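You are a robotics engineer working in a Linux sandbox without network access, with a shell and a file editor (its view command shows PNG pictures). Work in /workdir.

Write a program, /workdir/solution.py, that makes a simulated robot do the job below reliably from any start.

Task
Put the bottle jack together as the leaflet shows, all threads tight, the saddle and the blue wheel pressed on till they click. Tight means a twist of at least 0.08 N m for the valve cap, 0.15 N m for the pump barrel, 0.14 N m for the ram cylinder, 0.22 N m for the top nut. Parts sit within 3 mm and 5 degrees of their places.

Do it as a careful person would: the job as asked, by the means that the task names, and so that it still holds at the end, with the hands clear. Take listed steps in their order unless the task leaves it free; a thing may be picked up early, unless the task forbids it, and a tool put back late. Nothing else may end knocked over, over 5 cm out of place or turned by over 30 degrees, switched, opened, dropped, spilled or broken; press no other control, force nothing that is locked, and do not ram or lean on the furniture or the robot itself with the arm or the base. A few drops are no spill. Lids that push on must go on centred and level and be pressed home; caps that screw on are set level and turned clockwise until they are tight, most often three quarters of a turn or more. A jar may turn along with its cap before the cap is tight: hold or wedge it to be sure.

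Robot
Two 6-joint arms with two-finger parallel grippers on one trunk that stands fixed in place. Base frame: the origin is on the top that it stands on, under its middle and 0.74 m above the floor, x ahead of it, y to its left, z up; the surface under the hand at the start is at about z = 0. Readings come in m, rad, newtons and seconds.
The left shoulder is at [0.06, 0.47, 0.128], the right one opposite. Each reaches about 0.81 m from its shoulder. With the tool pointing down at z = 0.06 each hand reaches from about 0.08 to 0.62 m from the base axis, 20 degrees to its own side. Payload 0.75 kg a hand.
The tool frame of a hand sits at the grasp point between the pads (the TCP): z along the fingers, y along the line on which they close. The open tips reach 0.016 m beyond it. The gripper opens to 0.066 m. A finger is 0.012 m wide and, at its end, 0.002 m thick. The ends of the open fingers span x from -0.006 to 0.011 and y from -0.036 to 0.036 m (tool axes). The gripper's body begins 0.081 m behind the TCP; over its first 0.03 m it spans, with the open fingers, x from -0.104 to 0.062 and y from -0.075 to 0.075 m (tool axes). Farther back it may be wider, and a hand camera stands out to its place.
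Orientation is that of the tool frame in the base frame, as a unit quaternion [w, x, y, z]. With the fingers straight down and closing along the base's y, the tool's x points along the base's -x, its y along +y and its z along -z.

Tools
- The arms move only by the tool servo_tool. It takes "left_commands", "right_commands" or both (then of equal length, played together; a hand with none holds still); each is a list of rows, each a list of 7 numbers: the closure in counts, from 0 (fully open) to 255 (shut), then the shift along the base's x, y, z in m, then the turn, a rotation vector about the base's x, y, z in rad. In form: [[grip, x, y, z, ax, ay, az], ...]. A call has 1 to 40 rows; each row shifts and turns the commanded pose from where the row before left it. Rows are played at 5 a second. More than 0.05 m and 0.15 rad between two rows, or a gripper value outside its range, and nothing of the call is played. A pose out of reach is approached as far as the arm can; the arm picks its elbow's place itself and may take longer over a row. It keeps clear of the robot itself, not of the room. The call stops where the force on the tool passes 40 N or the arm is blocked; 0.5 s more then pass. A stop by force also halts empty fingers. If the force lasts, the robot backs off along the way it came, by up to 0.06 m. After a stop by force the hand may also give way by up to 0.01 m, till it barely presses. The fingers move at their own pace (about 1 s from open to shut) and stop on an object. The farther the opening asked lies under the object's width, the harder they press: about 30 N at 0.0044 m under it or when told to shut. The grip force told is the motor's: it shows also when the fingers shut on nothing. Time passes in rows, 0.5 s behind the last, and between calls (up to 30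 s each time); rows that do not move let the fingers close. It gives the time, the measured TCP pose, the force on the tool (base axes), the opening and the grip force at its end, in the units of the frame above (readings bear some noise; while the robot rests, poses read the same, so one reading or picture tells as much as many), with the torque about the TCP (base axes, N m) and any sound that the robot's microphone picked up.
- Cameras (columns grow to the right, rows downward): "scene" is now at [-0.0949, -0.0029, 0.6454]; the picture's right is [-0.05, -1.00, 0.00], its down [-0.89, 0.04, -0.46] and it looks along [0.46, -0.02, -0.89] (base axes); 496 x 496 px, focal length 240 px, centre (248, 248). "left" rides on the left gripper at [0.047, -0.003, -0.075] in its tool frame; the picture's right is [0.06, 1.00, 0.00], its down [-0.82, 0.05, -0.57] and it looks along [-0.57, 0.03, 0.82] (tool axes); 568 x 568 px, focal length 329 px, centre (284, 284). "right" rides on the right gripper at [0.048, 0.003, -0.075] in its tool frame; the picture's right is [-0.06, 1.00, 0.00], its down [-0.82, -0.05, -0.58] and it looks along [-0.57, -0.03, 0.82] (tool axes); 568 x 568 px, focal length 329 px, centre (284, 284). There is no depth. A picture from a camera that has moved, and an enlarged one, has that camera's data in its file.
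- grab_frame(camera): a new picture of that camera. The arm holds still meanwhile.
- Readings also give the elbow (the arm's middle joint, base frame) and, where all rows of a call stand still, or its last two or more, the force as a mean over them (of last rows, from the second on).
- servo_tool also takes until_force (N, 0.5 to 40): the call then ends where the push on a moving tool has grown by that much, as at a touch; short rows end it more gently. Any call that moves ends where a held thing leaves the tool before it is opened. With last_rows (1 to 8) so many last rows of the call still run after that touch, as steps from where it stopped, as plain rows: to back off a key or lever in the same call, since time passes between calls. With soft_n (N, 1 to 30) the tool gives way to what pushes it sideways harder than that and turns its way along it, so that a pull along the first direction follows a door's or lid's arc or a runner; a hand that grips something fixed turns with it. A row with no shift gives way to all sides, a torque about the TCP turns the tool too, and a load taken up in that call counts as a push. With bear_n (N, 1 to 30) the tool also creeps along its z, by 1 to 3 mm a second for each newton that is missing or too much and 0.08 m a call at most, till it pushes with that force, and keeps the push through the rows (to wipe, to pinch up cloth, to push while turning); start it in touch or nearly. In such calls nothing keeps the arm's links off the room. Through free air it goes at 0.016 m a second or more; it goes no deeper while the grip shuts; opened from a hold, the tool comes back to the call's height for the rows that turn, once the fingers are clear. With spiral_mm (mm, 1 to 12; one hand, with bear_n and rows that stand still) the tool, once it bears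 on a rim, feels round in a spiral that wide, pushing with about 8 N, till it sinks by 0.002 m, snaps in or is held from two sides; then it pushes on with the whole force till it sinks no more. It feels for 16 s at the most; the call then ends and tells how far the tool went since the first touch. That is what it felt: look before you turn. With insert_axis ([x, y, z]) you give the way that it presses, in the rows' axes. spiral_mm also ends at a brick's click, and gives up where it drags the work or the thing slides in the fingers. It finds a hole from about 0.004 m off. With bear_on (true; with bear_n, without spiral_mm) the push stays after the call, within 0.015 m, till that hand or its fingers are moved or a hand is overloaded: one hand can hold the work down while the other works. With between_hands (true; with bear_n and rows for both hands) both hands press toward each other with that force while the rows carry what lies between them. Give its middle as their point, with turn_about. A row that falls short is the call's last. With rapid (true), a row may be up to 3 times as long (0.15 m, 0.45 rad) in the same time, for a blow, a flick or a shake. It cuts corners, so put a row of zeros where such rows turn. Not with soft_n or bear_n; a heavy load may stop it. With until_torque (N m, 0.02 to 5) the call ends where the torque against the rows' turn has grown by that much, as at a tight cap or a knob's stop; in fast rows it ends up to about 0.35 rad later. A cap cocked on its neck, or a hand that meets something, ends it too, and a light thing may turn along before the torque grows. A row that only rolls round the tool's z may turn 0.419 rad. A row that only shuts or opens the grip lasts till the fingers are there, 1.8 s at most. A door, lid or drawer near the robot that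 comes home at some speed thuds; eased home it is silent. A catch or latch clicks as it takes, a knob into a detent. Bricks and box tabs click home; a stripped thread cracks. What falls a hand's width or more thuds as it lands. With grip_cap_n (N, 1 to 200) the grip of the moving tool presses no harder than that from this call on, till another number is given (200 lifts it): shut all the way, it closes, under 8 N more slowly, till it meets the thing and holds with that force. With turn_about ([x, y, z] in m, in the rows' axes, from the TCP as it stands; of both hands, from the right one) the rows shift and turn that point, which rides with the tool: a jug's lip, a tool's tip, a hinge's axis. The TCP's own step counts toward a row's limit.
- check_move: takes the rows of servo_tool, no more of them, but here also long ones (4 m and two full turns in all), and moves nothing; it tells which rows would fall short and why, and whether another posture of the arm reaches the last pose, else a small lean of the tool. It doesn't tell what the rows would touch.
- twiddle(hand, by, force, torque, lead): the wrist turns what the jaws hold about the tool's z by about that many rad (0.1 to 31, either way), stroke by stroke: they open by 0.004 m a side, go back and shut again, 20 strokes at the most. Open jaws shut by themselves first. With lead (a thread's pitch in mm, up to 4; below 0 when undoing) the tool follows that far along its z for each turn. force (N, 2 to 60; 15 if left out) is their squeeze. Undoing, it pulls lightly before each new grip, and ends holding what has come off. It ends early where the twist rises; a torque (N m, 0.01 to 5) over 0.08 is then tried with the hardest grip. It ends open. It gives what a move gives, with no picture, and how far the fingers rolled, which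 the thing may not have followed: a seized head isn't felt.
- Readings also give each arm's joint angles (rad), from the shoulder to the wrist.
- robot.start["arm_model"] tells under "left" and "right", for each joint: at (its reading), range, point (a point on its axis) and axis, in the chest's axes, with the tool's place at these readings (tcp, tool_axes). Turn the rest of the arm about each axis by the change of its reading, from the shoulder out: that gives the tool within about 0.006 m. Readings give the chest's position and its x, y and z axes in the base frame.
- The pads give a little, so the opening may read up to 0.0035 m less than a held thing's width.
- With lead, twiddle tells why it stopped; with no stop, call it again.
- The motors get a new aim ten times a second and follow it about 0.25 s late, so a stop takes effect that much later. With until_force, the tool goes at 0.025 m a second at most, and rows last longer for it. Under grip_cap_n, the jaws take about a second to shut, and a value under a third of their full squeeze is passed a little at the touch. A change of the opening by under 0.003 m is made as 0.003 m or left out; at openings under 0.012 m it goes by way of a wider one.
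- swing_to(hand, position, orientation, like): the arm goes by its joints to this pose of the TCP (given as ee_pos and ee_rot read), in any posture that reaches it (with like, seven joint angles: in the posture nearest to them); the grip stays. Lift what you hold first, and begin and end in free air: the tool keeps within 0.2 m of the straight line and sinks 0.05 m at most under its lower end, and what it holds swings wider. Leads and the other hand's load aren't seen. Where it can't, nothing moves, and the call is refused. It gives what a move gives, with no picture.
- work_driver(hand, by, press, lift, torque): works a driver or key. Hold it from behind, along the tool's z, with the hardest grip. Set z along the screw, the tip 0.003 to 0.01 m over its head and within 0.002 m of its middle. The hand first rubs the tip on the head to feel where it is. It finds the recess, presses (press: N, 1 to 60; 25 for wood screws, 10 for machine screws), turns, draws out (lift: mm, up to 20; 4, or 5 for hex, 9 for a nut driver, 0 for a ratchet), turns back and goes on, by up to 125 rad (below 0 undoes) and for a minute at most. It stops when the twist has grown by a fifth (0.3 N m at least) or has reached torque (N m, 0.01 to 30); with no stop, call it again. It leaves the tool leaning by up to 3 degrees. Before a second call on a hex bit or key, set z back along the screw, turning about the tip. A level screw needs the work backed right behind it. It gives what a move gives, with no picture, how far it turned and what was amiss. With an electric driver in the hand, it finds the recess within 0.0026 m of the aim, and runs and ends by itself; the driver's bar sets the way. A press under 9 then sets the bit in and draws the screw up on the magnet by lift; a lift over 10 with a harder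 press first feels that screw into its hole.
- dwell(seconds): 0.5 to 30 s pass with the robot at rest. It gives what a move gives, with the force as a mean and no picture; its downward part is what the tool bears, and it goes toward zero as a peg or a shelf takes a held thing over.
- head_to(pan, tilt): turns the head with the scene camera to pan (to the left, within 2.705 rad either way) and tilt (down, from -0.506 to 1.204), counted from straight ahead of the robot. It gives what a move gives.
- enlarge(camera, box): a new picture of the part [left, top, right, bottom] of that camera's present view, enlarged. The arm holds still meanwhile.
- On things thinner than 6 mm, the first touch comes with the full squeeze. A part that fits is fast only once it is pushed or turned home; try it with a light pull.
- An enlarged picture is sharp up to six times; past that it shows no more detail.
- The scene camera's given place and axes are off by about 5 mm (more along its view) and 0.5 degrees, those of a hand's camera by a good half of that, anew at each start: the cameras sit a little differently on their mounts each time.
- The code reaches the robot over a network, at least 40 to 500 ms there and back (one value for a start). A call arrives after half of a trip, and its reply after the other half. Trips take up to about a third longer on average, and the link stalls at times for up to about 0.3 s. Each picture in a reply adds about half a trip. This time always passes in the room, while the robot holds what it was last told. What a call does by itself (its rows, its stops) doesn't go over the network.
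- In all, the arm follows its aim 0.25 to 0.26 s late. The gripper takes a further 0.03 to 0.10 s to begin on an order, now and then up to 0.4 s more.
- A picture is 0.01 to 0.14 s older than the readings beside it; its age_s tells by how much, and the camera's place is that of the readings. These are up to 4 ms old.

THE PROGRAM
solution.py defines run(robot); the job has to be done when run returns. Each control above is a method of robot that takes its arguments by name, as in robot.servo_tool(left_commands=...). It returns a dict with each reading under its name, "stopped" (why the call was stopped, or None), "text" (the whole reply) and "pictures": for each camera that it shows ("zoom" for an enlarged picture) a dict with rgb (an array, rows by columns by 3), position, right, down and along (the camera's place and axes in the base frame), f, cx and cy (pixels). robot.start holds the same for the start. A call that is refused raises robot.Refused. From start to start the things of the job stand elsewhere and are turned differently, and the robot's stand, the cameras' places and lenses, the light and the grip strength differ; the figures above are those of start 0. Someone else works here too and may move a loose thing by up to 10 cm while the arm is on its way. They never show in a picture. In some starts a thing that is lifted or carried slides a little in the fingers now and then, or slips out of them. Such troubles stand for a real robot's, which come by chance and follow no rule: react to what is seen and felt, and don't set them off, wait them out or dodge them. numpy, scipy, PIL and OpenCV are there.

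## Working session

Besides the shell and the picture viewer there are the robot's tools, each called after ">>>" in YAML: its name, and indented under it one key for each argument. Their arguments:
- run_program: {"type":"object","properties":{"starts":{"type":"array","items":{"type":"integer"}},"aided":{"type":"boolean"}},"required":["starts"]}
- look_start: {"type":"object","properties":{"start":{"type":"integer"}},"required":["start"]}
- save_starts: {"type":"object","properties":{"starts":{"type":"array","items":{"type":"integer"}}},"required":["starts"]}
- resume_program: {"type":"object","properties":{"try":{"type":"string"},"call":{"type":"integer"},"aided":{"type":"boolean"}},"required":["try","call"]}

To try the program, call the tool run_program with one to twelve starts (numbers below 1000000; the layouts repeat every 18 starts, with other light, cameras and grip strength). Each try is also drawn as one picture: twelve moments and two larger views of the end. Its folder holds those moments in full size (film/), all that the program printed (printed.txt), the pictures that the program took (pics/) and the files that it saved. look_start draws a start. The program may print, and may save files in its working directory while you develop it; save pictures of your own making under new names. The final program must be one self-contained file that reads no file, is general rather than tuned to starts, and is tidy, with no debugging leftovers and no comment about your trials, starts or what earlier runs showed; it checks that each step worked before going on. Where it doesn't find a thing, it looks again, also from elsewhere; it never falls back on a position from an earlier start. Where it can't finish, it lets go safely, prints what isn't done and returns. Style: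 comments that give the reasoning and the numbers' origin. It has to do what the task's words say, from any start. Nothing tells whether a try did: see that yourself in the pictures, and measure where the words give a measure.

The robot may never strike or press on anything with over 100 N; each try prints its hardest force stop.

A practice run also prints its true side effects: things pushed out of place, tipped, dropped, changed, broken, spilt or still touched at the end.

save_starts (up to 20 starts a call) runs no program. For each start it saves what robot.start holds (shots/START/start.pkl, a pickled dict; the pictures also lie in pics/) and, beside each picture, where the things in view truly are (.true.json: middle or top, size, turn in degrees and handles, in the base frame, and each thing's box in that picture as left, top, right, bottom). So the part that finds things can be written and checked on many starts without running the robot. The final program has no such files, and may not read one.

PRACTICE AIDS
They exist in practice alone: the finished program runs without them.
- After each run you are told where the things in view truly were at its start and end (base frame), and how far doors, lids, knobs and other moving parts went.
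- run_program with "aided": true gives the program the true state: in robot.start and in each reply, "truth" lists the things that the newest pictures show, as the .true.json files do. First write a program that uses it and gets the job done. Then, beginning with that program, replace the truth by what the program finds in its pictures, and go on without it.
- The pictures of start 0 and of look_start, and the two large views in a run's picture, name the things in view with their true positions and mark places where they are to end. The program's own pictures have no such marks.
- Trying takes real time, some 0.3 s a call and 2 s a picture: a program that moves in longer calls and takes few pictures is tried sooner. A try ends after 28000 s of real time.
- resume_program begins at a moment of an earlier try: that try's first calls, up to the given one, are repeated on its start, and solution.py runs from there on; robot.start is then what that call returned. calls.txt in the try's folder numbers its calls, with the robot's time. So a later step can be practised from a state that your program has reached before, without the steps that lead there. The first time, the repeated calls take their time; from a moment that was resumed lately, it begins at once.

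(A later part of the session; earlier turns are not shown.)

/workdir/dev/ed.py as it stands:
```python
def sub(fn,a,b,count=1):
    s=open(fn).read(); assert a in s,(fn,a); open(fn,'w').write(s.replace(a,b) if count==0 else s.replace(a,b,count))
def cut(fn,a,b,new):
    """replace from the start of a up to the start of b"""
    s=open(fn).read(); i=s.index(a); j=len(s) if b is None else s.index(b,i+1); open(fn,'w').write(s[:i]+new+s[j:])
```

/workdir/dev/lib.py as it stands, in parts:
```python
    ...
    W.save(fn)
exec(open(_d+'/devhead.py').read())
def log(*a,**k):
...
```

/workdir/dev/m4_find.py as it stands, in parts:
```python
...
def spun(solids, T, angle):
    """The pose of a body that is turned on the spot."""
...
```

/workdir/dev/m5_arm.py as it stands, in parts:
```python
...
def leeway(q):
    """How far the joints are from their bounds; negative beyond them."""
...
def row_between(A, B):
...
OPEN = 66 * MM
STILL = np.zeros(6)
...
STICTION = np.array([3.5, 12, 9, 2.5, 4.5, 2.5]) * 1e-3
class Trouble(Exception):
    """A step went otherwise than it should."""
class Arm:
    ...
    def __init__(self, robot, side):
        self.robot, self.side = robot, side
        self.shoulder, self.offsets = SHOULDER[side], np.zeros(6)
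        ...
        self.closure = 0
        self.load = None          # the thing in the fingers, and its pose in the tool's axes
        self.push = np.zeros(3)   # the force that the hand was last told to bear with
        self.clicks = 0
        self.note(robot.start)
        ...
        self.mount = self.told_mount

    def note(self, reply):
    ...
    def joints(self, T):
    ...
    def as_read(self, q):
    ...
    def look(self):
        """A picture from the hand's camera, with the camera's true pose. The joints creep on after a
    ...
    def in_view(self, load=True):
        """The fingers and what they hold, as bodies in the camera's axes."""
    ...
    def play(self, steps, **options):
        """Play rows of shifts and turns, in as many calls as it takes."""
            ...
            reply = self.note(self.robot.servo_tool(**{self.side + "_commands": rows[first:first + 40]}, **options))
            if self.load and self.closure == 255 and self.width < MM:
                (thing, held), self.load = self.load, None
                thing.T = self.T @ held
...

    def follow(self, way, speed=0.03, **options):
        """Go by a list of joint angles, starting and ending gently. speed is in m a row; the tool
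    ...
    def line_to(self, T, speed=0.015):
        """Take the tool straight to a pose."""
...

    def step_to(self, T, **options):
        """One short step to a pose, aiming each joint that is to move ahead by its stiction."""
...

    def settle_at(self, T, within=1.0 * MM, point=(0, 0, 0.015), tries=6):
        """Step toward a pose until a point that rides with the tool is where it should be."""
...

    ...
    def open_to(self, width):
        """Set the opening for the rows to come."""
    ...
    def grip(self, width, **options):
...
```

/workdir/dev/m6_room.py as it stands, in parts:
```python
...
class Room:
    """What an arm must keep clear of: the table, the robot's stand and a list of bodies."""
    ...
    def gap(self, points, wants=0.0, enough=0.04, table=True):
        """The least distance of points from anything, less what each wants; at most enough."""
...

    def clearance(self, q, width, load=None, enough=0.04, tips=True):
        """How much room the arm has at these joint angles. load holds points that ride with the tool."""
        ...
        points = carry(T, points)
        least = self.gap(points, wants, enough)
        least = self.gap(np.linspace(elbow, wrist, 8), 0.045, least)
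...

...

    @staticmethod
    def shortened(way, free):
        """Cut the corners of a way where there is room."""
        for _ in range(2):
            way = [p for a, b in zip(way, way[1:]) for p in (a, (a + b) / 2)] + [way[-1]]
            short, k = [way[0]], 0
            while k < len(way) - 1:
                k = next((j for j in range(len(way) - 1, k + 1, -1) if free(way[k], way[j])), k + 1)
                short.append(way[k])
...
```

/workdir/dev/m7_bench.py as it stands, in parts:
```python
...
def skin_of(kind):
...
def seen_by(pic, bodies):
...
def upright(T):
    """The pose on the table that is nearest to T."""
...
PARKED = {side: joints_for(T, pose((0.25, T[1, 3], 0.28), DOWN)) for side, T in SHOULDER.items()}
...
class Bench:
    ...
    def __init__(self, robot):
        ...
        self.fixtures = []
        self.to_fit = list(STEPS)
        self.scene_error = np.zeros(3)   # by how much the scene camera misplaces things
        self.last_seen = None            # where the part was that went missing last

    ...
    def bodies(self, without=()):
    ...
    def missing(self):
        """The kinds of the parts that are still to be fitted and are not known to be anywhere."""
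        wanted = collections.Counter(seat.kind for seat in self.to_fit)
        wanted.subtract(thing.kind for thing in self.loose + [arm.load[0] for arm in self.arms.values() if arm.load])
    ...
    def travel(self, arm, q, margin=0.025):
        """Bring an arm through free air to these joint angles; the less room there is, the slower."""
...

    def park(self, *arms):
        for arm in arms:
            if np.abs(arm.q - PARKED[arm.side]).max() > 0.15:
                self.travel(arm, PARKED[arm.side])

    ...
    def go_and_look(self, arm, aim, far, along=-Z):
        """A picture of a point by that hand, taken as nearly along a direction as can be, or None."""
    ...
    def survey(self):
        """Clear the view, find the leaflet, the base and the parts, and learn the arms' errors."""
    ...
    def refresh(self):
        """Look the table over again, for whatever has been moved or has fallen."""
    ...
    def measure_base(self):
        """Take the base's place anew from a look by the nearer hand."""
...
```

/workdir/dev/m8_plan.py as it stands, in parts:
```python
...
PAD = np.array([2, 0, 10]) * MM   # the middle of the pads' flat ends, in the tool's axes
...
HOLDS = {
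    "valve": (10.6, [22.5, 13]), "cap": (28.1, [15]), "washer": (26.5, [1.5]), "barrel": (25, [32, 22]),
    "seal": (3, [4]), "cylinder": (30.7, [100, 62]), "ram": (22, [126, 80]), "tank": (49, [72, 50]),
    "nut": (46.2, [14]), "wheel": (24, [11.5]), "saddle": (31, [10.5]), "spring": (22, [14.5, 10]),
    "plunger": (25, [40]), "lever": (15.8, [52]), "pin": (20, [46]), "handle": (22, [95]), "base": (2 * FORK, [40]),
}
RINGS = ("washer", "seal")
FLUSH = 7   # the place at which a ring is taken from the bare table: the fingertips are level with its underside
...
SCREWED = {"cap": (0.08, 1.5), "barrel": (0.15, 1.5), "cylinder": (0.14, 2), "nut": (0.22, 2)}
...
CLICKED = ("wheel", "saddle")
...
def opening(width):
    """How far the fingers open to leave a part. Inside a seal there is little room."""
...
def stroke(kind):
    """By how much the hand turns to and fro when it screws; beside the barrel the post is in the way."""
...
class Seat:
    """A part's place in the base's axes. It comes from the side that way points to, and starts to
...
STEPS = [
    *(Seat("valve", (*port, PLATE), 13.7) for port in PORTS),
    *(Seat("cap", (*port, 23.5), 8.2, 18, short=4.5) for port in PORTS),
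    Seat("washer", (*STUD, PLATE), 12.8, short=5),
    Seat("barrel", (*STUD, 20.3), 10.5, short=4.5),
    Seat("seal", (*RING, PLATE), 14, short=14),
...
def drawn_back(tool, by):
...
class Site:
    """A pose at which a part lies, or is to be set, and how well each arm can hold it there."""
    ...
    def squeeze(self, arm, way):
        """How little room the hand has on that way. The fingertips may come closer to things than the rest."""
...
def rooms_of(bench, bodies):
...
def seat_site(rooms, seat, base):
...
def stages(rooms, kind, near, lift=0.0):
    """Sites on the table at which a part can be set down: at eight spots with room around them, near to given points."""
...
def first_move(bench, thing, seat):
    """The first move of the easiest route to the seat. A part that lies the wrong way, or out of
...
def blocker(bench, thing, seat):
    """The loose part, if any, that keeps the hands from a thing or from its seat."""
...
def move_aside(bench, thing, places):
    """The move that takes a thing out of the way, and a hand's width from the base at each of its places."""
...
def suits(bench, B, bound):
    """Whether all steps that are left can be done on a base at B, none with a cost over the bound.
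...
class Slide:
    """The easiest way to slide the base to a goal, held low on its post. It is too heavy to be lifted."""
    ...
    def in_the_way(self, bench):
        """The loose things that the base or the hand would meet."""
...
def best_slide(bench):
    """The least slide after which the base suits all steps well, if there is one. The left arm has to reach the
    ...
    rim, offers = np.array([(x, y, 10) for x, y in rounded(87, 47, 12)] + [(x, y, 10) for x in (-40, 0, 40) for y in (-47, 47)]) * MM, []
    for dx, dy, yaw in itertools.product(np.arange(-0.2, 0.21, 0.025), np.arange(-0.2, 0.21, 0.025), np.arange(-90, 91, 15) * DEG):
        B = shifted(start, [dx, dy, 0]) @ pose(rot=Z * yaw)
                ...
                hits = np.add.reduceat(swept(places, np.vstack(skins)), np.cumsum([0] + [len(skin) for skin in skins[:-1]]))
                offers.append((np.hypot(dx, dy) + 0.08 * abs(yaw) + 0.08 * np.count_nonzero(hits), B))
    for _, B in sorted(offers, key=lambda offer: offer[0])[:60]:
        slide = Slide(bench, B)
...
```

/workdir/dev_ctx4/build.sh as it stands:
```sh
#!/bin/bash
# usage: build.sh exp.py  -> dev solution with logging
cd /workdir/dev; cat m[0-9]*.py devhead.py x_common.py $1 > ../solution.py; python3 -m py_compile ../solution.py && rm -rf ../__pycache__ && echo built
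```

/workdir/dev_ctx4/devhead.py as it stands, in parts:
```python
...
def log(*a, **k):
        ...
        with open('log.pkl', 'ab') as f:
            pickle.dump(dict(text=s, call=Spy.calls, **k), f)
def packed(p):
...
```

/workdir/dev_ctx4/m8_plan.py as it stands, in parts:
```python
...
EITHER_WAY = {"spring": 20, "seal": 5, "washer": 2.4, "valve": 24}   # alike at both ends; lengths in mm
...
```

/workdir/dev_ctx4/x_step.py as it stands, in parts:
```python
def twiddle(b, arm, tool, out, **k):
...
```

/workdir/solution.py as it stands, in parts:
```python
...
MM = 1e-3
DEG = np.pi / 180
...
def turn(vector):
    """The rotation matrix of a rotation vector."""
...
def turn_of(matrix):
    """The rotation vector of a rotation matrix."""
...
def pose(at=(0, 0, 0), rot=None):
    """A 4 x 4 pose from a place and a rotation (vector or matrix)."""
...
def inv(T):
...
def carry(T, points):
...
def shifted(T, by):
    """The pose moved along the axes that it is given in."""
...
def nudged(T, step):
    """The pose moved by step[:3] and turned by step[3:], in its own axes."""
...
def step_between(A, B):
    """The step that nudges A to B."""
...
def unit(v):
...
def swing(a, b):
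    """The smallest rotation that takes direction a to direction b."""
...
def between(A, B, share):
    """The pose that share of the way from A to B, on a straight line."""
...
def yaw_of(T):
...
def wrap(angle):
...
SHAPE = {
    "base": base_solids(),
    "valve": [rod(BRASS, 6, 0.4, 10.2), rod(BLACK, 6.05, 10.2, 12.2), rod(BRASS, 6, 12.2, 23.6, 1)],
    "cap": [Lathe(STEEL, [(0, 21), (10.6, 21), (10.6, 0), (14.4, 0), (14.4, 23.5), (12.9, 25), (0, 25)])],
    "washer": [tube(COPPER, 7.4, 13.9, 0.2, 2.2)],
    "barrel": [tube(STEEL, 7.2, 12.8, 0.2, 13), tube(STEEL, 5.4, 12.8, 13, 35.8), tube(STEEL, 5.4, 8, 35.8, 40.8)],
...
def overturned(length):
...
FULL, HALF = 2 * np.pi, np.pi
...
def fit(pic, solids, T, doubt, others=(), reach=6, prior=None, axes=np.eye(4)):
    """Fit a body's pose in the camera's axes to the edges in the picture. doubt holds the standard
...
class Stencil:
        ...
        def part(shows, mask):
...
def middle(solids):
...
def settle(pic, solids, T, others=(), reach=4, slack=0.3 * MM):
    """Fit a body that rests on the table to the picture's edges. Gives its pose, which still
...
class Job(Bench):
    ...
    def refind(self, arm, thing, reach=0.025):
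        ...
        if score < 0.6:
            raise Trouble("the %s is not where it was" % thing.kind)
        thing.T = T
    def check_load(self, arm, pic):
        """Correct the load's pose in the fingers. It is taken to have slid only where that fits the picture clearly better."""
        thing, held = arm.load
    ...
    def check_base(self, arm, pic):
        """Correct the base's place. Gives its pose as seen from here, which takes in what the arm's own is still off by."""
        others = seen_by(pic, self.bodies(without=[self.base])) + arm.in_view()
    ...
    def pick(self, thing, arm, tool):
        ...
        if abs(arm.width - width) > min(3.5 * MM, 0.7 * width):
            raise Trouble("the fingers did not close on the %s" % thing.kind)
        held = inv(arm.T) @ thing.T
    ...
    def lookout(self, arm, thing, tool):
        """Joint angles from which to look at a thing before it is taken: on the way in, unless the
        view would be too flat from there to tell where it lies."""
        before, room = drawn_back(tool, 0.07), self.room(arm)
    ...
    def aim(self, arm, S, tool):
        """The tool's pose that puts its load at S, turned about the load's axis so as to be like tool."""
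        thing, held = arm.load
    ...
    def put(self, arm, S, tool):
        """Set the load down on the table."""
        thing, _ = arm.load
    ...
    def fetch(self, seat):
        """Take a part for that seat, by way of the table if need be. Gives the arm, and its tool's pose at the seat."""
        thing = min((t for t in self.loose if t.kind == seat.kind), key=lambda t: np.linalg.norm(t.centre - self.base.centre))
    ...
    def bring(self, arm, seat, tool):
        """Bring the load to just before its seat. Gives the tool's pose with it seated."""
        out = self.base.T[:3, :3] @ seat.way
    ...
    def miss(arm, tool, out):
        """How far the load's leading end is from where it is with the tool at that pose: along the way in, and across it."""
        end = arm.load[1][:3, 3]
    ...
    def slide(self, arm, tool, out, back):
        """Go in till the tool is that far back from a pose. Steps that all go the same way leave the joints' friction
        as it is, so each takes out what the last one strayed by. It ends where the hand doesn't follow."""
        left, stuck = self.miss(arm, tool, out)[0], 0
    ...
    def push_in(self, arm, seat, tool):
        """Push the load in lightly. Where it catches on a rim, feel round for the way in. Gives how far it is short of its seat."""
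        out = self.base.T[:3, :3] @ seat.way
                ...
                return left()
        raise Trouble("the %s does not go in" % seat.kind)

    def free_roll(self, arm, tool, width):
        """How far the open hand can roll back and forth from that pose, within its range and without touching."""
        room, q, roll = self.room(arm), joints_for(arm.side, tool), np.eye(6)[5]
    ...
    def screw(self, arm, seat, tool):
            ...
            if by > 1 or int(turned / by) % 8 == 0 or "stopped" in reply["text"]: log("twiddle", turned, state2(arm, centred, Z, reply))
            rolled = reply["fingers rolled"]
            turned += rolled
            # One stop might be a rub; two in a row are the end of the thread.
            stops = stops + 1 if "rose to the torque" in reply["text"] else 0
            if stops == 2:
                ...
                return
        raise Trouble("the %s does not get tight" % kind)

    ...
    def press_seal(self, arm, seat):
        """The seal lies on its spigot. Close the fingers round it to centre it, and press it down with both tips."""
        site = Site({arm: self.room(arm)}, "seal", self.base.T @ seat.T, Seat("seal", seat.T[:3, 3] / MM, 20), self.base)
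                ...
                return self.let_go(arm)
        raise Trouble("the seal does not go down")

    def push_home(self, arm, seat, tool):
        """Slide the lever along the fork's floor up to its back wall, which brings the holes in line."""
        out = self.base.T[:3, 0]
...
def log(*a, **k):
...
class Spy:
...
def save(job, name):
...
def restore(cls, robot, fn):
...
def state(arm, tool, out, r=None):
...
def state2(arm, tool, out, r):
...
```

```bash
cd /workdir/dev; export OMP_NUM_THREADS=1; python3 - <<'EOF'
from ed import *
f='m8_plan.py'
cut(f,'''    for _, B in sorted(offers, key=lambda offer: offer[0])[:60]:''',None,'''    best, least = None, np.inf
    for guess, length, B in sorted(offers, key=lambda offer: offer[0])[:80]:
        if guess < least - 0.01:
            slide = Slide(bench, B)
            cost = length + 0.08 * len(slide.in_the_way(bench)) if slide.cost < np.inf else np.inf
            if cost < least - 0.01 and suits(bench, B, 1.35):
                best, least = slide, cost
    return best
''')
sub(f,'''                offers.append((np.hypot(dx, dy) + 0.08 * abs(yaw) + 0.08 * np.count_nonzero(hits), B))
''','''                length = np.hypot(dx, dy) + 0.08 * abs(yaw)
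                offers.append((length + 0.08 * np.count_nonzero(hits), length, B))
''')
sub(f,'np.arange(-90, 91, 15) * DEG','np.arange(-120, 121, 15) * DEG')
f='m5_arm.py'
sub(f,'''        self.push = np.zeros(3)   # the force that the hand was last told to bear with
''','''        self.hold = None          # how it was taken, as one of ways_to_hold
        self.push = 0             # the force that the hand was last told to bear down with
''')
sub(f,'''            if self.load and self.closure == 255 and self.width < MM:
''','''            if self.load and self.closure == 255 and (self.width < 0.3 * HOLDS[self.load[0].kind][0] * MM
                                                      or "left the tool" in (reply["stopped"] or "")):
''')
cut(f,'''    def step_to(self''','''    def settle_at''','''    def shift_aim(self, change, **options):
        """Shift the joints' aims by these angles."""
        row = row_between(self.as_read(self.q), self.as_read(self.q + change))
        count = int(max(np.linalg.norm(row[:3]) / 0.015, np.linalg.norm(row[3:]) / 0.08)) + 1
        return self.play([row / count] * count, **options)

    def step_to(self, T, **options):
        """One short step to a pose, aiming each joint that is to move ahead by its stiction.
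        Gives by how much the joints fell short, beyond that."""
        change, before = self.joints(T) - self.q, self.read
        lead = 0.8 * STICTION * np.clip(change / 0.004, -1, 1)
        self.shift_aim(change + lead - self.lead, **options)
        lead += change - (self.read - before)
        self.lead = np.clip(lead, -STICTION, STICTION)
        return lead - self.lead

''')
EOF
cat > m9_job.py <<'EOF'


# ---------------------------------------------------------------- handling things

SPRINGINESS = 0.87 * MM   # how far the aim lies beyond a touch for each newton
TIPS = np.array([3, 0, 16.6]) * MM   # the middle between the fingertips, in the tool's axes


class Hands(Bench):
    """Taking things up, setting them down and sliding the base."""

    def lookout(self, arm, thing, tool):
        """Joint angles from which to look at a thing before it is taken: on the way in, unless the
        view from there is too flat or too close to tell where it lies."""
        room, poses = self.room(arm), [drawn_back(tool, 0.07)]
        for far, lean in itertools.product((0.19, 0.25), (0, 0.3, -0.3, 0.6, -0.6)):
            rot = turn(tool[:3, 1] * lean) @ swing(tool[:3, 2], -Z) @ tool[:3, :3]
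            poses.append(pose(thing.centre - rot @ carry(arm.mount, [0, -0.2 * far, far]), rot))
        for T in poses:
            camera, q = T @ arm.mount, arm.joints(T)
            seen = carry(inv(camera) @ thing.T, skin_of(thing.kind))
            if (unit(thing.centre - camera[:3, 3])[2] < -0.7 and np.mean(np.abs(seen[:, :2] / seen[:, 2:]).max(axis=1) < 0.8) > 0.9
                    and (T is poses[0] or leeway(q) > 0 and room.clearance(q, OPEN) > 0.015)):
                return q
        return arm.joints(poses[0])

    def refind(self, arm, thing, tool):
        """Correct a loose thing's pose from a picture by the hand that is to take it."""
        solids = SHAPE[thing.kind]
        self.travel(arm, self.lookout(arm, thing, tool))
        for again in (False, True):
            pic = self.go_and_look(arm, thing.centre, 0.22) if again else arm.look()
            if pic is None:
                break
            others = seen_by(pic, self.bodies(without=[thing])) + arm.in_view()
            reach = 0.025 * pic.f / np.linalg.norm(thing.centre - pic.T[:3, 3])
            score, T = settle(pic, solids, thing.T, reach, others)
            # From afar, the ends of these are hard to tell apart.
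            if thing.kind in ("barrel", "lever", "ram") and abs(T[2, 2]) < 0.5:
                other_way = settle(pic, solids, spun(solids, T, HALF), 6, others)
                log("other way", other_way[0])
                if other_way[0] > score + 0.02:
                    score, T = other_way
            log("refind", thing.kind, score, (T - thing.T)[:3, 3] * 1e3, turn_of(T @ inv(thing.T))[2] / DEG, pic=pic, kind=thing.kind, T=T, width=arm.width, mount=arm.mount)
            if score > 0.62:
                thing.T = T
                return
        self.loose.remove(thing)
        raise Trouble("the %s is not where it was" % thing.kind)

    def check_load(self, arm, pic):
        """Correct the load's pose in the fingers. It is taken to have slid only where that fits the picture clearly better."""
        thing, held = arm.load
        prior, pads, fingers = inv(arm.mount) @ held, inv(held) @ pose(PAD), arm.in_view(load=False)
        trials = []
        for doubt, reaches in (([0.7 * MM, 0.4 * MM, 0.7 * MM, 0.3 * DEG, 0.5 * DEG, 0.3 * DEG], (6, 4)),
                               ([3 * MM, 0.7 * MM, 3 * MM, 1 * DEG, 6 * DEG, 1 * DEG], (20, 10, 4))):
            T = prior
            for reach in reaches:
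                T, share, _ = fit(pic, SHAPE[thing.kind], T, doubt, fingers, reach, prior, pads)
            trials.append((share, arm.mount @ T))
        share, seen = trials[1] if trials[1][0] > trials[0][0] + 0.08 else trials[0]
        log("load", thing.kind, arm.width * 1e3, *[(round(s, 2), step_between(pose(PAD), T @ pads) * ([1e3] * 3 + [1 / DEG] * 3)) for s, T in trials], pic=pic, kind=thing.kind, held=held, seen=seen, mount=arm.mount, width=arm.width)
        arm.load = thing, seen

    def check_base(self, arm, pic):
        """Correct the base's place. Gives its pose as seen from here, which takes in what the arm's own is still off by."""
        others = seen_by(pic, self.bodies(without=[self.base])) + arm.in_view()
        T = prior = inv(pic.T) @ self.base.T
        for reach in (12, 5):
            T, share, _ = fit(pic, self.base.solids, T, [4 * MM, 4 * MM, 1.5 * MM, 0.3 * DEG, 0.3 * DEG, 2 * DEG], others, reach, prior)
        seen = pic.T @ T
        log("base", share, step_between(self.base.T, seen) * ([1e3] * 3 + [1 / DEG] * 3), pic=pic, Tc=T, mount=arm.mount, width=arm.width, n=len(self.to_fit))
        if share < 0.35:
            raise Trouble("the base is not where it was")
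        self.base.T = upright(seen)
        return seen

    def close_on(self, arm, tool, kind, without=()):
        """Go in to a hold, with the fingers as far open as there is room for, and close them."""
        width, room = HOLDS[kind][0] * MM, self.room(arm, without)
        way = [arm.joints(drawn_back(tool, by)) for by in (0, 0.015)]
        arm.open_to(width + next((more for more in (0.018, 0.013) if all(
            room.clearance(q, min(OPEN, width + more), enough=MM, table=False) >= MM for q in way)), 0.008))
        if arm.off(drawn_back(tool, 0.07), TIPS) > 0.022:
            self.travel(arm, arm.joints(drawn_back(tool, 0.07)))
        arm.line_to(drawn_back(tool, 0.025))
        arm.settle_at(drawn_back(tool, 0.025), 2.5 * MM)
        arm.settle_at(tool, 0.8 * MM)
        log("at hold", step_between(tool, arm.T) * 1e3)
        if kind in RINGS and arm.hold[0] == FLUSH:
            self.bear(arm, -Z, 2)
        arm.grip(0)
        log("gripped", arm.width * 1e3, step_between(tool, arm.T) * 1e3)

    def pick(self, thing, move):
        """Take a thing up, unless it turns out to lie so differently that the move has to be planned anew."""
        arm, width = move.arm, HOLDS[thing.kind][0] * MM
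        thing.T, arm.hold = move.start.T, move.hold
        self.park(self.other(arm))
        arm.open_to(width + 0.018)
        self.refind(arm, thing, move.take)
        hold = inv(move.start.T) @ move.take
        site = Site({arm: self.room(arm, [thing])}, thing.kind, thing.T)
        strain, way = site.strain(arm, thing.T @ hold)
        if strain == np.inf or site.squeeze(arm, way) == np.inf or np.linalg.norm(turn_of(inv(move.start.T) @ thing.T)) > 0.5:
            return False
        self.close_on(arm, thing.T @ hold, thing.kind, [thing])
        self.loose.remove(thing)
        if abs(arm.width - width) > min(3.5 * MM, 0.7 * width):
            raise Trouble("the fingers did not close on the %s" % thing.kind)
        held = inv(arm.T) @ thing.T
        # The fingers have brought it into the middle between them.
        arm.load = thing, shifted(held, -Y * carry(held, carry(hold, PAD))[1])
        self.ease(arm)
        # The first millimetres go slowly and straight, off the washer's peg and clear of the neighbours.
        start = arm.T
        for height in (0.006, 0.013):
            arm.step_to(shifted(start, Z * height))
        # Under a load the arm trails its aim by centimetres.
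        arm.settle_at(shifted(start, Z * 0.04), 6 * MM)
        return True

    def aim(self, arm, S, tool):
        """The tool's pose that puts its load at S, turned about the load's axis so as to be like tool."""
        thing, held = arm.load
        spin = yaw_of(inv(S) @ tool @ held)
        if thing.kind == "lever":
            spin = np.round(spin / HALF) * HALF
        return S @ pose(rot=Z * spin) @ inv(held)

    def bear(self, arm, way, force, seconds=1.0, **options):
        arm.push = -way[2] * force
        return arm.play([STILL] * round(seconds * 5), bear_n=force, insert_axis=[float(v) for v in way], **options)

    def ease(self, arm):
        """Take the downward push off, so that the hand doesn't lurch when it opens. What the
        reading has beyond the push that was asked for is the joints' friction."""
        push, arm.push = min(arm.force[2], arm.push + 1), 0
        if push > 2:
            arm.play([np.r_[Z * push * SPRINGINESS, 0, 0, 0]])

    def let_go(self, arm):
        self.ease(arm)
        if arm.closure == 255:
            arm.grip(opening(arm.width))
        arm.load = None
        log("let go", arm.T[:3, 3] * 1e3, arm.force)
        arm.line_to(drawn_back(arm.T, 0.045))

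    def put(self, arm, S, tool):
        """Set the load down on the table."""
        thing, _ = arm.load
        self.travel(arm, arm.joints(shifted(self.aim(arm, S, tool), Z * 0.04)))
        self.check_load(arm, arm.look())
        tool = self.aim(arm, S, tool)
        arm.line_to(shifted(tool, Z * 0.012), speed=0.012)
        arm.settle_at(shifted(tool, Z * 0.003), 1.5 * MM)
        reply = self.bear(arm, -Z, 2, 1.4)
        log("put", state(arm, tool, Z, reply))
        thing.T = shifted(S, ((arm.T @ arm.load[1])[:3, 3] - S[:3, 3]) * [1, 1, 0])
        self.loose.append(thing)
        self.let_go(arm)

    def set_down(self, arm):
        """Set the load down wherever that is easiest. The fingertips stand out beyond a ring, which falls that little."""
        thing, _ = arm.load
        lift = (FLUSH - arm.hold[0]) * MM if thing.kind in RINGS else 0
        cost, tool, stage = min(((*stage.best(arm, arm.hold), stage) for stage in
                                 stages({arm: self.room(arm)}, thing.kind, [arm.T[:3, 3]], lift)),
                                key=lambda offer: offer[0], default=(np.inf, None, None))
        if cost == np.inf:
            raise Trouble("there is no place to set the %s down" % thing.kind)
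        self.put(arm, stage.T, tool)
        thing.T = shifted(thing.T, -Z * lift)

    def set_aside(self, thing, places):
        """Take one step toward getting a thing clear of the base at these places."""
        thing = blocker(self, thing, None) or thing
        move = move_aside(self, thing, places)
        log("aside", thing.kind, move.cost, move.arm.side, move.goal.T[:3, 3] * 1e3)
        if self.pick(thing, move):
            self.put(move.arm, move.goal.T, move.leave)

    def slide_base(self, slide):
        """Pull the base along by its post. The aim is always a centimetre ahead, so it runs on till the base follows."""
        arm = slide.arm
        self.park(self.other(arm))
        arm.open_to(0.05)
        self.travel(arm, arm.joints(drawn_back(self.base.T @ slide.hold, 0.07)))
        start = upright(self.check_base(arm, arm.look()))
        self.close_on(arm, start @ slide.hold, "base")
        if abs(arm.width - HOLDS["base"][0] * MM) > 6 * MM and abs(arm.width - 0.023) > 3.5 * MM:
            raise Trouble("the fingers did not close on the base's post")
        hold, scale = inv(start) @ arm.T, np.array([1, 1, 0, 0, 0, 0.1])
        whole = row_between(start, slide.goal) * scale
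        length, wound = np.linalg.norm(whole), np.zeros(6)
        # Pulling up by some 9 N takes that much off the table's friction.
        arm.play([np.r_[Z * 0.008, 0, 0, 0]])
        try:
            for _ in range(10 + int(length / 0.003)):
                done = row_between(start, arm.T @ inv(hold)) * scale @ whole / length
                if done > length - 0.002:
                    break
                wound += arm.step_to(between(start, slide.goal, min(1, (max(done, 0) + 0.01) / length)) @ hold)
                log("drag", done * 1e3, step_between(slide.goal, arm.T @ inv(hold)) * ([1e3] * 3 + [1 / DEG] * 3), arm.force, arm.width * 1e3)
            arm.shift_aim(-wound)
            arm.play([np.r_[-Z * 0.008, 0, 0, 0]])
        finally:
            self.base.T = upright(arm.T @ inv(hold))
        self.let_go(arm)
        self.measure_base()

    def place_base(self):
        """See to it that the base stands where the arms reach all of it and the handle has room."""
        for _ in range(3):
            slide = None if suits(self, self.base.T, 1.7) else best_slide(self)
            if slide is None:
                return
            log("slide", slide.arm.side, slide.cost, (slide.goal - self.base.T)[:2, 3], wrap(yaw_of(slide.goal) - yaw_of(self.base.T)) / DEG, [t.kind for t in slide.in_the_way(self)])
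            for _ in range(12):
                for thing in slide.in_the_way(self)[:1]:
                    self.set_aside(thing, slide.places)
            if slide.in_the_way(self):
                raise Trouble("the base's way can't be cleared")
            self.slide_base(slide)


# ---------------------------------------------------------------- the job

class Job(Hands):

    def fetch(self, seat):
        """Take a part for that seat, by way of the table if need be. Gives the arm, and its tool's pose at the seat."""
        for arm in self.arms.values():
            if arm.load:
                site = seat_site({arm: Room(arm, self.bodies())}, seat, self.base)
                cost, tool = site.best(arm, arm.hold) if arm.load[0].kind == seat.kind else (np.inf, None)
                if cost < np.inf:
                    return arm, tool
                self.set_down(arm)
        for _ in range(12):
            things = [thing for thing in self.loose if thing.kind == seat.kind]
            if not things:
                raise Trouble("the %s is not to be seen" % seat.kind)
            thing = min(things, key=lambda thing: np.linalg.norm(thing.centre - self.base.centre))
            other = blocker(self, thing, seat)
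            if other:
                self.set_aside(other, [self.base.T])
                continue
            move = first_move(self, thing, seat)
            log("plan", seat.kind, move.cost, move.arm.side, "tilts", [round(np.arccos(np.clip(-T[2, 2], -1, 1)) / DEG) for T in (move.take, move.leave)], "to", move.goal.T[:3, 3] * 1e3, "cam", (inv(self.base.T) @ move.leave)[:2, 0], "hold", move.hold)
            if self.pick(thing, move):
                if move.goal.seat:
                    return move.arm, move.leave
                self.put(move.arm, move.goal.T, move.leave)
        raise Trouble("the %s can't be taken" % seat.kind)

    def bring(self, arm, seat, tool):
        """Bring the load to just before its seat. Gives the tool's pose with it seated."""
        out = self.base.T[:3, :3] @ seat.way
        self.park(self.other(arm))
        self.travel(arm, arm.joints(shifted(self.aim(arm, self.base.T @ seat.entry, tool), out * (seat.clear + 0.024))))
        for back in (seat.clear + 0.012, seat.depth + 0.002):
            pic = arm.look()
            self.check_load(arm, pic)
            tool = self.aim(arm, self.check_base(arm, pic) @ seat.entry, tool)
            self.advance(arm, tool, out, back)
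        for _ in range(4):
            left, aside = self.miss(arm, tool, out)
            if aside > 0.5 * MM:
                arm.step_to(shifted(tool, out * max(left - 0.5 * MM, seat.depth + 0.7 * MM)))
                log("trim", state(arm, tool, out))
        return tool

    @staticmethod
    def miss(arm, tool, out):
        """How far the load's leading end is from where it is with the tool at that pose: along the way in, and across it."""
        end = arm.load[1][:3, 3]
        off = carry(arm.T, end) - carry(tool, end)
        return off @ out, np.linalg.norm(np.cross(off, out))

    def advance(self, arm, tool, out, back):
        """Go in till the tool is that far back from a pose. Steps that all go the same way leave the joints' friction
        as it is, so each takes out what the last one strayed by. It ends where the hand doesn't follow."""
        left, stuck = self.miss(arm, tool, out)[0], 0
        while left > back + MM and stuck < 2:
            was = left
            arm.step_to(shifted(tool, out * max(back, left - np.clip(0.4 * (left - back), 0.003, 0.014))))
            left = self.miss(arm, tool, out)[0]
            stuck = stuck + 1 if left > was - 0.7 * MM else 0
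            log("advance", state(arm, tool, out))

    def push_in(self, arm, seat, tool):
        """Push the load in lightly. Where it catches on a rim, feel round for the way in. Gives how far it is short of its seat."""
        out = self.base.T[:3, :3] @ seat.way

        def left():
            return self.miss(arm, tool, out)[0]

        self.advance(arm, tool, out, seat.depth - 0.003)
        for spiral in (0, 3):
            if spiral:
                reply = self.bear(arm, -out, 8, spiral_mm=spiral)
                log("spiral", state(arm, tool, out, reply))
            was = np.inf
            while left() < was - 0.5 * MM:
                was = left()
                # A push strays sideways, so a long bore is followed in steps once the part is in it.
                if seat.short + 0.02 < was < seat.depth - 0.008:
                    self.advance(arm, tool, out, seat.short + 0.01)
                reply = self.bear(arm, -out, 4, 1 + np.clip(left() - seat.short, 0, 0.016) / 0.016)
                log("bear", state(arm, tool, out, reply))
            if left() < seat.short + 2.5 * MM:
                return left()
        raise Trouble("the %s does not go in" % seat.kind)

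    def push_lever_home(self, arm, seat, tool):
        """Slide the lever along the fork's floor up to its back wall, which brings the holes in line."""
        out = self.base.T[:3, 0]
        home = shifted(tool, -out * np.linalg.norm(seat.entry - seat.T) + Z * self.miss(arm, tool, Z)[0])
        self.ease(arm)
        self.advance(arm, home, out, 0)
        for _ in range(2):
            reply = self.bear(arm, -out, 3)
            log("home", state(arm, home, out, reply))

    def withdraw(self, arm, seat):
        """Get a hand clear of whatever it was at, with its load if it has one."""
        if arm.load:
            out = self.base.T[:3, :3] @ seat.way
            off = (arm.T @ arm.load[1] - self.base.T @ seat.entry)[:3, 3]
            start, far = arm.T, seat.clear + 0.02 - off @ out
            if np.linalg.norm(np.cross(off, out)) > 0.015 or far < 0:
                out, far = Z, max(0, 0.05 - carry(arm.T @ arm.load[1], skin_of(arm.load[0].kind))[:, 2].min())
            self.ease(arm)
            for by in np.arange(0.005, far + 0.01, 0.012):
                arm.step_to(shifted(start, out * by))
        elif self.room(arm).clearance(arm.q, arm.width) < 0.012 or arm.T[2, 3] < 0.15:
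            self.let_go(arm)

    def insert(self, seat):
        """Fetch the part and put it on its seat. Gives the arm, which still holds it, and its tool's pose."""
        while True:
            arm, tool = self.fetch(seat)
            tool, thing = self.bring(arm, seat, tool), arm.load[0]
            self.clicks = arm.clicks
            if seat.kind == "seal":
                arm.step_to(shifted(tool, Z * seat.short))
                return arm, tool
            short = self.push_in(arm, seat, tool)
            # The cylinder's ends look alike, but only one has a thread. The other sinks to the floor of the ring.
            if seat.kind != "cylinder" or short > 0.4 * seat.short or not thing.either_way:
                return arm, tool
            self.withdraw(arm, seat)
            self.set_down(arm)
            thing.T, thing.either_way = thing.T @ overturned(EITHER_WAY["cylinder"]), False

    def free_roll(self, arm, tool, width):
        """How far the open hand can roll back and forth from that pose, within its range and without touching."""
        room, q, roll = self.room(arm), arm.joints(tool), np.eye(6)[5]

        def free(angle):
            return leeway(q + roll * angle) > 0 and room.clearance(q + roll * angle, width, enough=0.005, tips=False) > 2 * MM

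        return [max([0, *itertools.takewhile(free, sign * np.arange(0.04, HALF, 0.04))], key=abs) for sign in (-1, 1)]

    def screw(self, arm, seat, tool):
        """Turn the part till it is tight, in single strokes as long as there is room for."""
        kind = seat.kind
        width = min(OPEN, (HOLDS[kind][0] + (18 if kind == "nut" else 12)) * MM)
        torque, pitch = SCREWED[kind]
        thread = FULL * seat.short / (pitch * MM)
        # The hand goes back to the part's axis each time, as it wanders while it works.
        centred = shifted(tool, (carry(self.base.T, seat.T[:3, 3]) - carry(tool, [0.5 * MM, 0, 0])) * [1, 1, 0])
        low, high = self.free_roll(arm, centred, width)
        low, high = min(low, -stroke(kind) / 2), max(high, stroke(kind) / 2)
        low = max(low, min(-HALF / 2, high - HALF) - 0.6 * (kind == "nut"))
        flats = FULL / 6 if kind == "nut" else 0.01   # the fingers must come back onto the nut's flats
        log("strokes", low, high)
        self.ease(arm)
        arm.grip(width)
        arm.load, turned, stops = None, 0, 0
        while turned < 1.6 * thread:
            back = low + (turned - low) % flats
            by = max(1, min(high - back, HALF + 0.001) // flats) * flats
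            start = nudged(centred, [0, 0, min(0, turned / thread - 1) * seat.short, 0, 0, back])
            arm.open_to(width)
            if by > 1:
                arm.follow([np.r_[arm.q[:5], arm.joints(start)[5]]], speed=0.08, rapid=True)
            arm.settle_at(start, 1.5 * MM, tries=4)
            reply = arm.note(self.robot.twiddle(hand=arm.side, by=float(by), force=20, torque=1.5 * torque, lead=pitch))
            if by > 1 or int(turned / by) % 8 == 0 or "stopped" in reply["text"]: log("twiddle", turned, state2(arm, centred, Z, reply))  # DEV
            turned += reply["fingers rolled"]
            # One stop might be a rub. Two in a row are the end of the thread, or four, if it should be longer.
            stops = stops + 1 if "rose to the torque" in reply["text"] else 0
            if stops >= (2 if turned > 0.75 * thread else 4):
                return arm.open_to(width)
        raise Trouble("the %s does not get tight" % kind)

    def reach_over(self, seat, station, width, leans=(0,)):
        """Bring an empty hand over a part that is on its seat. Gives the arm, and its tool's pose for that place on the part."""
        site = seat_site(rooms_of(self, self.bodies()), Seat(seat.kind, seat.T[:3, 3] / MM, 20), self.base)
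        site.width = width
        cost, tool, arm = min(((*site.best(arm, (station, lean * DEG, 0)), arm) for arm in self.arms.values() for lean in leans),
                              key=lambda offer: offer[0] + 0.3 * np.linalg.norm(offer[2].T[:3, 3] - site.T[:3, 3]))
        if cost == np.inf:
            raise Trouble("no hand can get at the %s" % seat.kind)
        log("reach over", seat.kind, cost, arm.side, (inv(self.base.T) @ tool)[:2, 0])
        hold = inv(self.base.T) @ tool
        self.park(self.other(arm))
        arm.open_to(opening(width))
        self.travel(arm, arm.joints(drawn_back(tool, 0.045)))
        return arm, self.check_base(arm, arm.look()) @ hold

    def press_seal(self, seat):
        """The seal lies on its spigot. Close the fingers round it to centre it, and press it down with both tips."""
        arm, tool = self.reach_over(seat, 10, 0.056)
        tool = shifted(tool, (carry(self.base.T, seat.T[:3, 3]) - carry(tool, TIPS)))
        arm.settle_at(shifted(tool, Z * 0.002), 0.8 * MM)
        arm.grip(0.053)
        arm.grip(0.062)
        arm.step_to(shifted(tool, Z * 0.022))
        arm.grip(0.047)
        arm.settle_at(shifted(tool, Z * 0.019), 0.6 * MM)
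        for force in (10, 14):
            self.bear(arm, -Z, force, 3)
            log("pressed", (arm.T - tool)[:3, 3] * 1e3, arm.force)
            if (arm.T - tool)[2, 3] < 7 * MM:
                return arm
        raise Trouble("the seal does not go down")

    def click(self, arm, seat):
        """Press the part on till it clicks, which takes up to 25 N: in the fingers, and where they slide on it, with their tips."""
        for force in (12, 19) if arm and arm.load else ():
            if arm.clicks == self.clicks:
                reply = self.bear(arm, -Z, force, 2.4)
                log("press", force, state2(arm, arm.T, Z, reply))
        if arm and arm.clicks > self.clicks:
            return arm
        if arm:
            self.let_go(arm)
        top = 2 * middle(SHAPE[seat.kind])[2]
        arm, tool = self.reach_over(seat, top / MM + 7, 0.006, (0, 15, -15, 30, -30))
        tool = shifted(tool, carry(self.base.T @ seat.T, Z * top) - carry(tool, TIPS))
        arm.grip(0.006)
        arm.settle_at(shifted(tool, Z * (seat.short + 0.004)))
        clicks = arm.clicks
        for force in (12, 20, 28):
            if arm.clicks == clicks:
                reply = self.bear(arm, -Z, force, 2.4)
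                log("press tips", force, state2(arm, tool, Z, reply))
        return arm

    def stands_out(self, arm, seat, pic):
        """By how much a picture shows the part to be short of its seat; None if it doesn't show it there."""
        base = inv(pic.T) @ self.check_base(arm, pic)
        others = [(self.base.solids, base)] + arm.in_view()
        T = prior = base @ seat.T
        for reach in (10, 4):
            T, share, _ = fit(pic, SHAPE[seat.kind], T, [0.5 * MM, 0.5 * MM, 3 * MM, 1 * DEG, 1 * DEG, 20 * DEG], others, reach, prior)
        log("seated", seat.kind, share, step_between(prior, T) * ([1e3] * 3 + [1 / DEG] * 3), pic=pic, Tc=T, base=base, kind=seat.kind, n=len(self.to_fit), mount=arm.mount, width=arm.width)
        return step_between(prior, T)[2] if share > 0.3 else None

    def fit_part(self, seat):
        arm = None
        if not self.placed:
            arm, tool = self.insert(seat)
            self.placed = True
        if seat.kind in SCREWED:
            if arm is None:
                arm, tool = self.reach_over(seat, HOLDS[seat.kind][1][0], HOLDS[seat.kind][0] * MM)
            self.screw(arm, seat, tool)
        elif seat.kind in CLICKED:
            arm = self.click(arm, seat)
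        elif seat.kind == "seal":
            if arm:
                self.let_go(arm)
            arm = self.press_seal(seat)
        elif seat.kind == "lever" and arm:
            self.push_lever_home(arm, seat, tool)
        if arm:
            self.let_go(arm)
            self.stands_out(arm, seat, arm.look())
        self.base.fitted = self.base.fitted + seat.solids
        self.to_fit.pop(0)
        self.placed = False

    def recover(self, seat, regrip):
        """After a trouble: get clear, and look the table over."""
        for arm in self.arms.values():
            if not self.parked(arm):
                self.last_seen = arm.T[:3, 3]
                self.placed &= not arm.load
                self.withdraw(arm, seat)
        self.refresh()
        for arm in self.arms.values():
            if arm.load and regrip:
                self.set_down(arm)

    def work(self):
        """Go through the steps. A step that goes wrong is tried again from what is then seen."""
        failures, settled = 0, False
        while self.to_fit:
            seat = self.to_fit[0]
            try:
                if failures:
                    self.recover(seat, regrip=failures % 2 == 0)
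                if not settled and not any(arm.load for arm in self.arms.values()):
                    self.place_base()
                    settled = True
                    save(self, "placed")  # DEV
                self.fit_part(seat)
                failures = 0
                save(self, str(len(STEPS) - len(self.to_fit) - 1))  # DEV
            except Trouble as trouble:
                print("Trouble with the %s: %s." % (seat.kind, trouble))
                log("TROUBLE", trouble)
                failures, settled = failures + 1, False
                save(self, "trouble%d" % Spy.calls)  # DEV
                if failures > 2:
                    raise

    def leave(self):
        """End with empty hands that are clear of everything."""
        for arm in self.arms.values():
            with contextlib.suppress(Trouble):
                if self.to_fit and not self.parked(arm):
                    self.withdraw(arm, self.to_fit[0])
                if arm.load:
                    self.set_down(arm)
                self.park(arm)


def run(robot):
    robot = Spy(robot)  # DEV
    job = Job(robot)
    try:
        job = begin(job)  # DEV
        job.survey() if job.base.T is None else None  # DEV
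        job.work()
        print("The jack is put together.")
    except (Trouble, robot.Refused) as trouble:
        print("Stopped, as %s. Not fitted: %s." % (trouble, ", ".join(seat.kind for seat in job.to_fit)))
    if job.base.T is not None:
        job.leave()
EOF
python3 - <<'EOF'
from ed import *
f='m7_bench.py'
sub(f,'''    def park(self, *arms):
        for arm in arms:
            if np.abs(arm.q - PARKED[arm.side]).max() > 0.15:
''','''    @staticmethod
    def parked(arm):
        return np.abs(arm.q - PARKED[arm.side]).max() < 0.15

    def park(self, *arms):
        for arm in arms:
            if not self.parked(arm):
''')
sub(f,'''        self.to_fit = list(STEPS)
''','''        self.to_fit = list(STEPS)
        self.placed = False              # whether the first of those parts has been left on its seat
''')
sub(f,'wanted = collections.Counter(seat.kind for seat in self.to_fit)','wanted = collections.Counter(seat.kind for seat in self.to_fit[self.placed:])')
f='m6_room.py'
sub(f,'def clearance(self, q, width, load=None, enough=0.04, tips=True):','def clearance(self, q, width, load=None, enough=0.04, tips=True, table=True):')
sub(f,'least = self.gap(points, wants, enough)','least = self.gap(points, wants, enough, table)')
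EOF
cat > mk.sh <<'EOF'
#!/bin/bash
# usage: mk.sh fresh|statefile [python run on job before work]  -> dev solution
cd /workdir/dev
if [ "$1" = fresh ]; then init="pass"; else init="job = restore(Job, job.robot, '/workdir/runs/$1')"; fi
cat > x_steps.py <<F


def begin(job):
    $init
    ${2:-pass}
    return job
F
./build.sh x_steps.py
EOF
./mk.sh fresh; python3 -m pyflakes ../solution.py 2>/dev/null | head
```

```text
built
```

```bash
cd /workdir/dev; python3 - <<'EOF'
from ed import *
sub('devhead.py',"pickle.dump(dict(text=s, call=Spy.calls, **k), f)","pickle.dump(dict(text=s, call=Spy.calls, **{'truth': Spy.truth, **k}), f)")
EOF
./mk.sh fresh
```

```text
built
```

>>> run_program:
  starts: [46,53,49,38]
  aided: true

```text
start 46: the program ran to its end; ended at 2060 s after 974 calls; force stops 0; side effects: none; picture: runs/041_start46/film.png
truly, at the start (base frame, m): jack base middle [0.282, 0.087, 0.051], turned 32.0 degrees; check valve middle [0.405, 0.149, 0.012], turned -159.0 degrees; copper washer middle [0.452, 0.219, 0.017], turned -90.0 degrees; return spring middle [0.213, -0.245, 0.01], turned -139.0 degrees; pump plunger middle [0.642, 0.386, 0.021], turned 15.0 degrees; tank seal middle [0.47, 0.357, 0.019], turned -90.0 degrees; tank seal middle [0.47, 0.277, 0.019], turned -90.0 degrees; jack ram middle [0.445, -0.23, 0.073], turned -123.0 degrees; oil tank middle [0.377, 0.337, 0.045], turned 79.0 degrees; pump lever middle [0.21, -0.128, 0.009], turned 154.0 degrees; pivot pin middle [0.298, -0.219, 0.01], turned -110.0 degrees; jack handle middle [0.459, -0.4, 0.011], turned 118.0 degrees; valve cap middle [0.144, 0.274, 0.013], turned 131.0 degrees; valve cap middle [0.457, 0.429, 0.013], turned -9.0 degrees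; pump barrel middle [0.119, 0.129, 0.013], turned 139.0 degrees; ram cylinder middle [0.404, -0.041, 0.015], turned 22.0 degrees
truly, at the end (base frame, m): jack base middle [0.274, 0.097, 0.051], turned 26.0 degrees; copper washer middle [0.332, 0.126, 0.019], turned -154.0 degrees; return spring middle [0.213, -0.245, 0.01], turned -139.0 degrees; pump plunger middle [0.642, 0.386, 0.021], turned 15.0 degrees; tank seal middle [0.47, 0.357, 0.019], turned -90.0 degrees; tank seal middle [0.273, 0.039, 0.017], turned 27.0 degrees; jack ram middle [0.081, -0.259, 0.011], turned 45.0 degrees; oil tank middle [0.377, 0.337, 0.045], turned 79.0 degrees; pump lever middle [0.21, -0.128, 0.009], turned 154.0 degrees; pivot pin middle [0.298, -0.219, 0.01], turned -110.0 degrees; jack handle middle [0.459, -0.4, 0.011], turned 118.0 degrees; valve cap middle [0.201, 0.094, 0.036], turned 70.0 degrees; valve cap middle [0.226, 0.042, 0.036], turned -120.0 degrees; pump barrel middle [0.332, 0.126, 0.041], turned -121.0 degrees; ram cylinder middle [0.25, 0.085, 0.076], turned -151.0 degrees; top nut middle [0.288, 0.439, 0.013], turned 8.0 degrees
Trouble with the barrel: the barrel slipped out of the fingers.
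Trouble with the seal: the base is not where it was.
Trouble with the ram: the ram does not go in.
Trouble with the ram: the ram does not go in.
Trouble with the ram: the ram is not where it was.
Stopped, as the ram is not where it was. Not fitted: ram, tank, seal, nut, wheel, saddle, spring, plunger, lever, pin, handle.

start 53: the simulator could not run this start; take another

start 49: the program ran to its end; ended at 381 s after 182 calls; force stops 0; side effects: none; picture: runs/041_start49/film.png
truly, at the start (base frame, m): jack base middle [0.331, 0.073, 0.051], turned -1.0 degrees; check valve middle [0.403, -0.019, 0.012], turned -26.0 degrees; check valve middle [0.119, 0.225, 0.012], turned 77.0 degrees; copper washer middle [0.458, 0.224, 0.017], turned -89.0 degrees; return spring middle [0.251, -0.034, 0.01], turned -46.0 degrees; pump plunger middle [0.395, 0.21, 0.021], turned 41.0 degrees; tank seal middle [0.473, 0.362, 0.019], turned -89.0 degrees; tank seal middle [0.475, 0.282, 0.019], turned -89.0 degrees; jack ram middle [0.385, -0.143, 0.073], turned -71.0 degrees; oil tank middle [0.181, 0.094, 0.045], turned -148.0 degrees; pump lever middle [0.295, -0.173, 0.009], turned -141.0 degrees; pivot pin middle [0.404, -0.296, 0.01], turned 144.0 degrees; jack handle middle [0.492, -0.215, 0.011], turned 92.0 degrees; valve cap middle [0.291, 0.328, 0.013], turned -133.0 degrees; valve cap middle [0.134, 0.344, 0.013], turned -80.0 degrees; pump barrel middle [0.073, -0.065, 0.013], turned 173.0 degrees
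truly, at the end (base frame, m): jack base middle [0.321, 0.118, 0.051], turned -60.0 degrees; check valve middle [0.2, 0.248, 0.012], turned -14.0 degrees; check valve middle [0.119, 0.225, 0.012], turned 77.0 degrees; copper washer middle [0.458, 0.224, 0.017], turned -89.0 degrees; return spring middle [0.251, -0.034, 0.01], turned -46.0 degrees; pump plunger middle [0.395, 0.21, 0.021], turned 41.0 degrees; tank seal middle [0.473, 0.362, 0.019], turned -89.0 degrees; tank seal middle [0.475, 0.282, 0.019], turned -89.0 degrees; jack ram middle [0.385, -0.143, 0.073], turned -71.0 degrees; oil tank middle [0.181, 0.094, 0.045], turned -148.0 degrees; pump lever middle [0.295, -0.173, 0.009], turned -141.0 degrees; pivot pin middle [0.404, -0.296, 0.01], turned 144.0 degrees; jack handle middle [0.492, -0.215, 0.011], turned 92.0 degrees; valve cap middle [0.291, 0.328, 0.013], turned -133.0 degrees; valve cap middle [0.134, 0.344, 0.013], turned -80.0 degrees; pump barrel middle [0.073, -0.065, 0.013], turned 173.0 degrees
Trouble with the valve: there is no free way for the left arm.
Trouble with the valve: there is no free way for the left arm.
Trouble with the valve: the valve does not go in.
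Stopped, as the valve does not go in. Not fitted: valve, valve, cap, cap, washer, barrel, seal, cylinder, ram, tank, seal, nut, wheel, saddle, spring, plunger, lever, pin, handle.

start 38: the program did not end by itself; ended at 46435 s after 24400 calls; force stops 0; side effects: none; picture: runs/041_start38/film.png
truly, at the start (base frame, m): jack base middle [0.34, -0.029, 0.051], turned -20.0 degrees; check valve middle [0.332, 0.192, 0.012], turned 166.0 degrees; copper washer middle [0.435, 0.144, 0.017], turned -82.0 degrees; return spring middle [0.216, -0.137, 0.01], turned 107.0 degrees; tank seal middle [0.433, 0.283, 0.019], turned -82.0 degrees; tank seal middle [0.445, 0.204, 0.019], turned -82.0 degrees; jack ram middle [0.54, -0.256, 0.073], turned -108.0 degrees; oil tank middle [0.257, 0.211, 0.045], turned 55.0 degrees; pump lever middle [0.258, -0.338, 0.009], turned 0.0 degrees; pivot pin middle [0.55, -0.389, 0.01], turned 143.0 degrees; jack handle middle [0.413, -0.239, 0.011], turned -103.0 degrees; valve cap middle [0.198, 0.045, 0.013], turned -1.0 degrees; valve cap middle [0.173, 0.343, 0.013], turned -67.0 degrees; pump barrel middle [0.339, -0.18, 0.013], turned 3.0 degrees; ram cylinder middle [0.148, 0.031, 0.015], turned -94.0 degrees; top nut middle [0.33, 0.115, 0.013], turned 24.0 degrees
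truly, at the end (base frame, m): jack base middle [0.256, -0.002, 0.051], turned -10.0 degrees; check valve middle [0.184, -0.018, 0.03], turned 133.0 degrees; return spring middle [0.216, -0.137, 0.01], turned 107.0 degrees; pump plunger middle [0.568, 0.335, 0.021], turned -68.0 degrees; tank seal middle [0.433, 0.283, 0.019], turned -82.0 degrees; tank seal middle [0.445, 0.204, 0.019], turned -82.0 degrees; jack ram middle [0.54, -0.256, 0.073], turned -108.0 degrees; oil tank middle [0.257, 0.211, 0.045], turned 55.0 degrees; pump lever middle [0.258, -0.338, 0.009], turned 0.0 degrees; pivot pin middle [0.55, -0.389, 0.01], turned 143.0 degrees; jack handle middle [0.413, -0.239, 0.011], turned -103.0 degrees; valve cap middle [0.195, 0.038, 0.036], turned -91.0 degrees; valve cap middle [0.173, 0.343, 0.013], turned -67.0 degrees; pump barrel middle [0.339, -0.18, 0.013], turned 3.0 degrees; ram cylinder middle [0.097, -0.174, 0.015], turned -90.0 degrees; jack saddle middle [0.476, -0.293, 0.008], turned 90.0 degrees
Trouble with the valve: there is no free way for the right arm.
```

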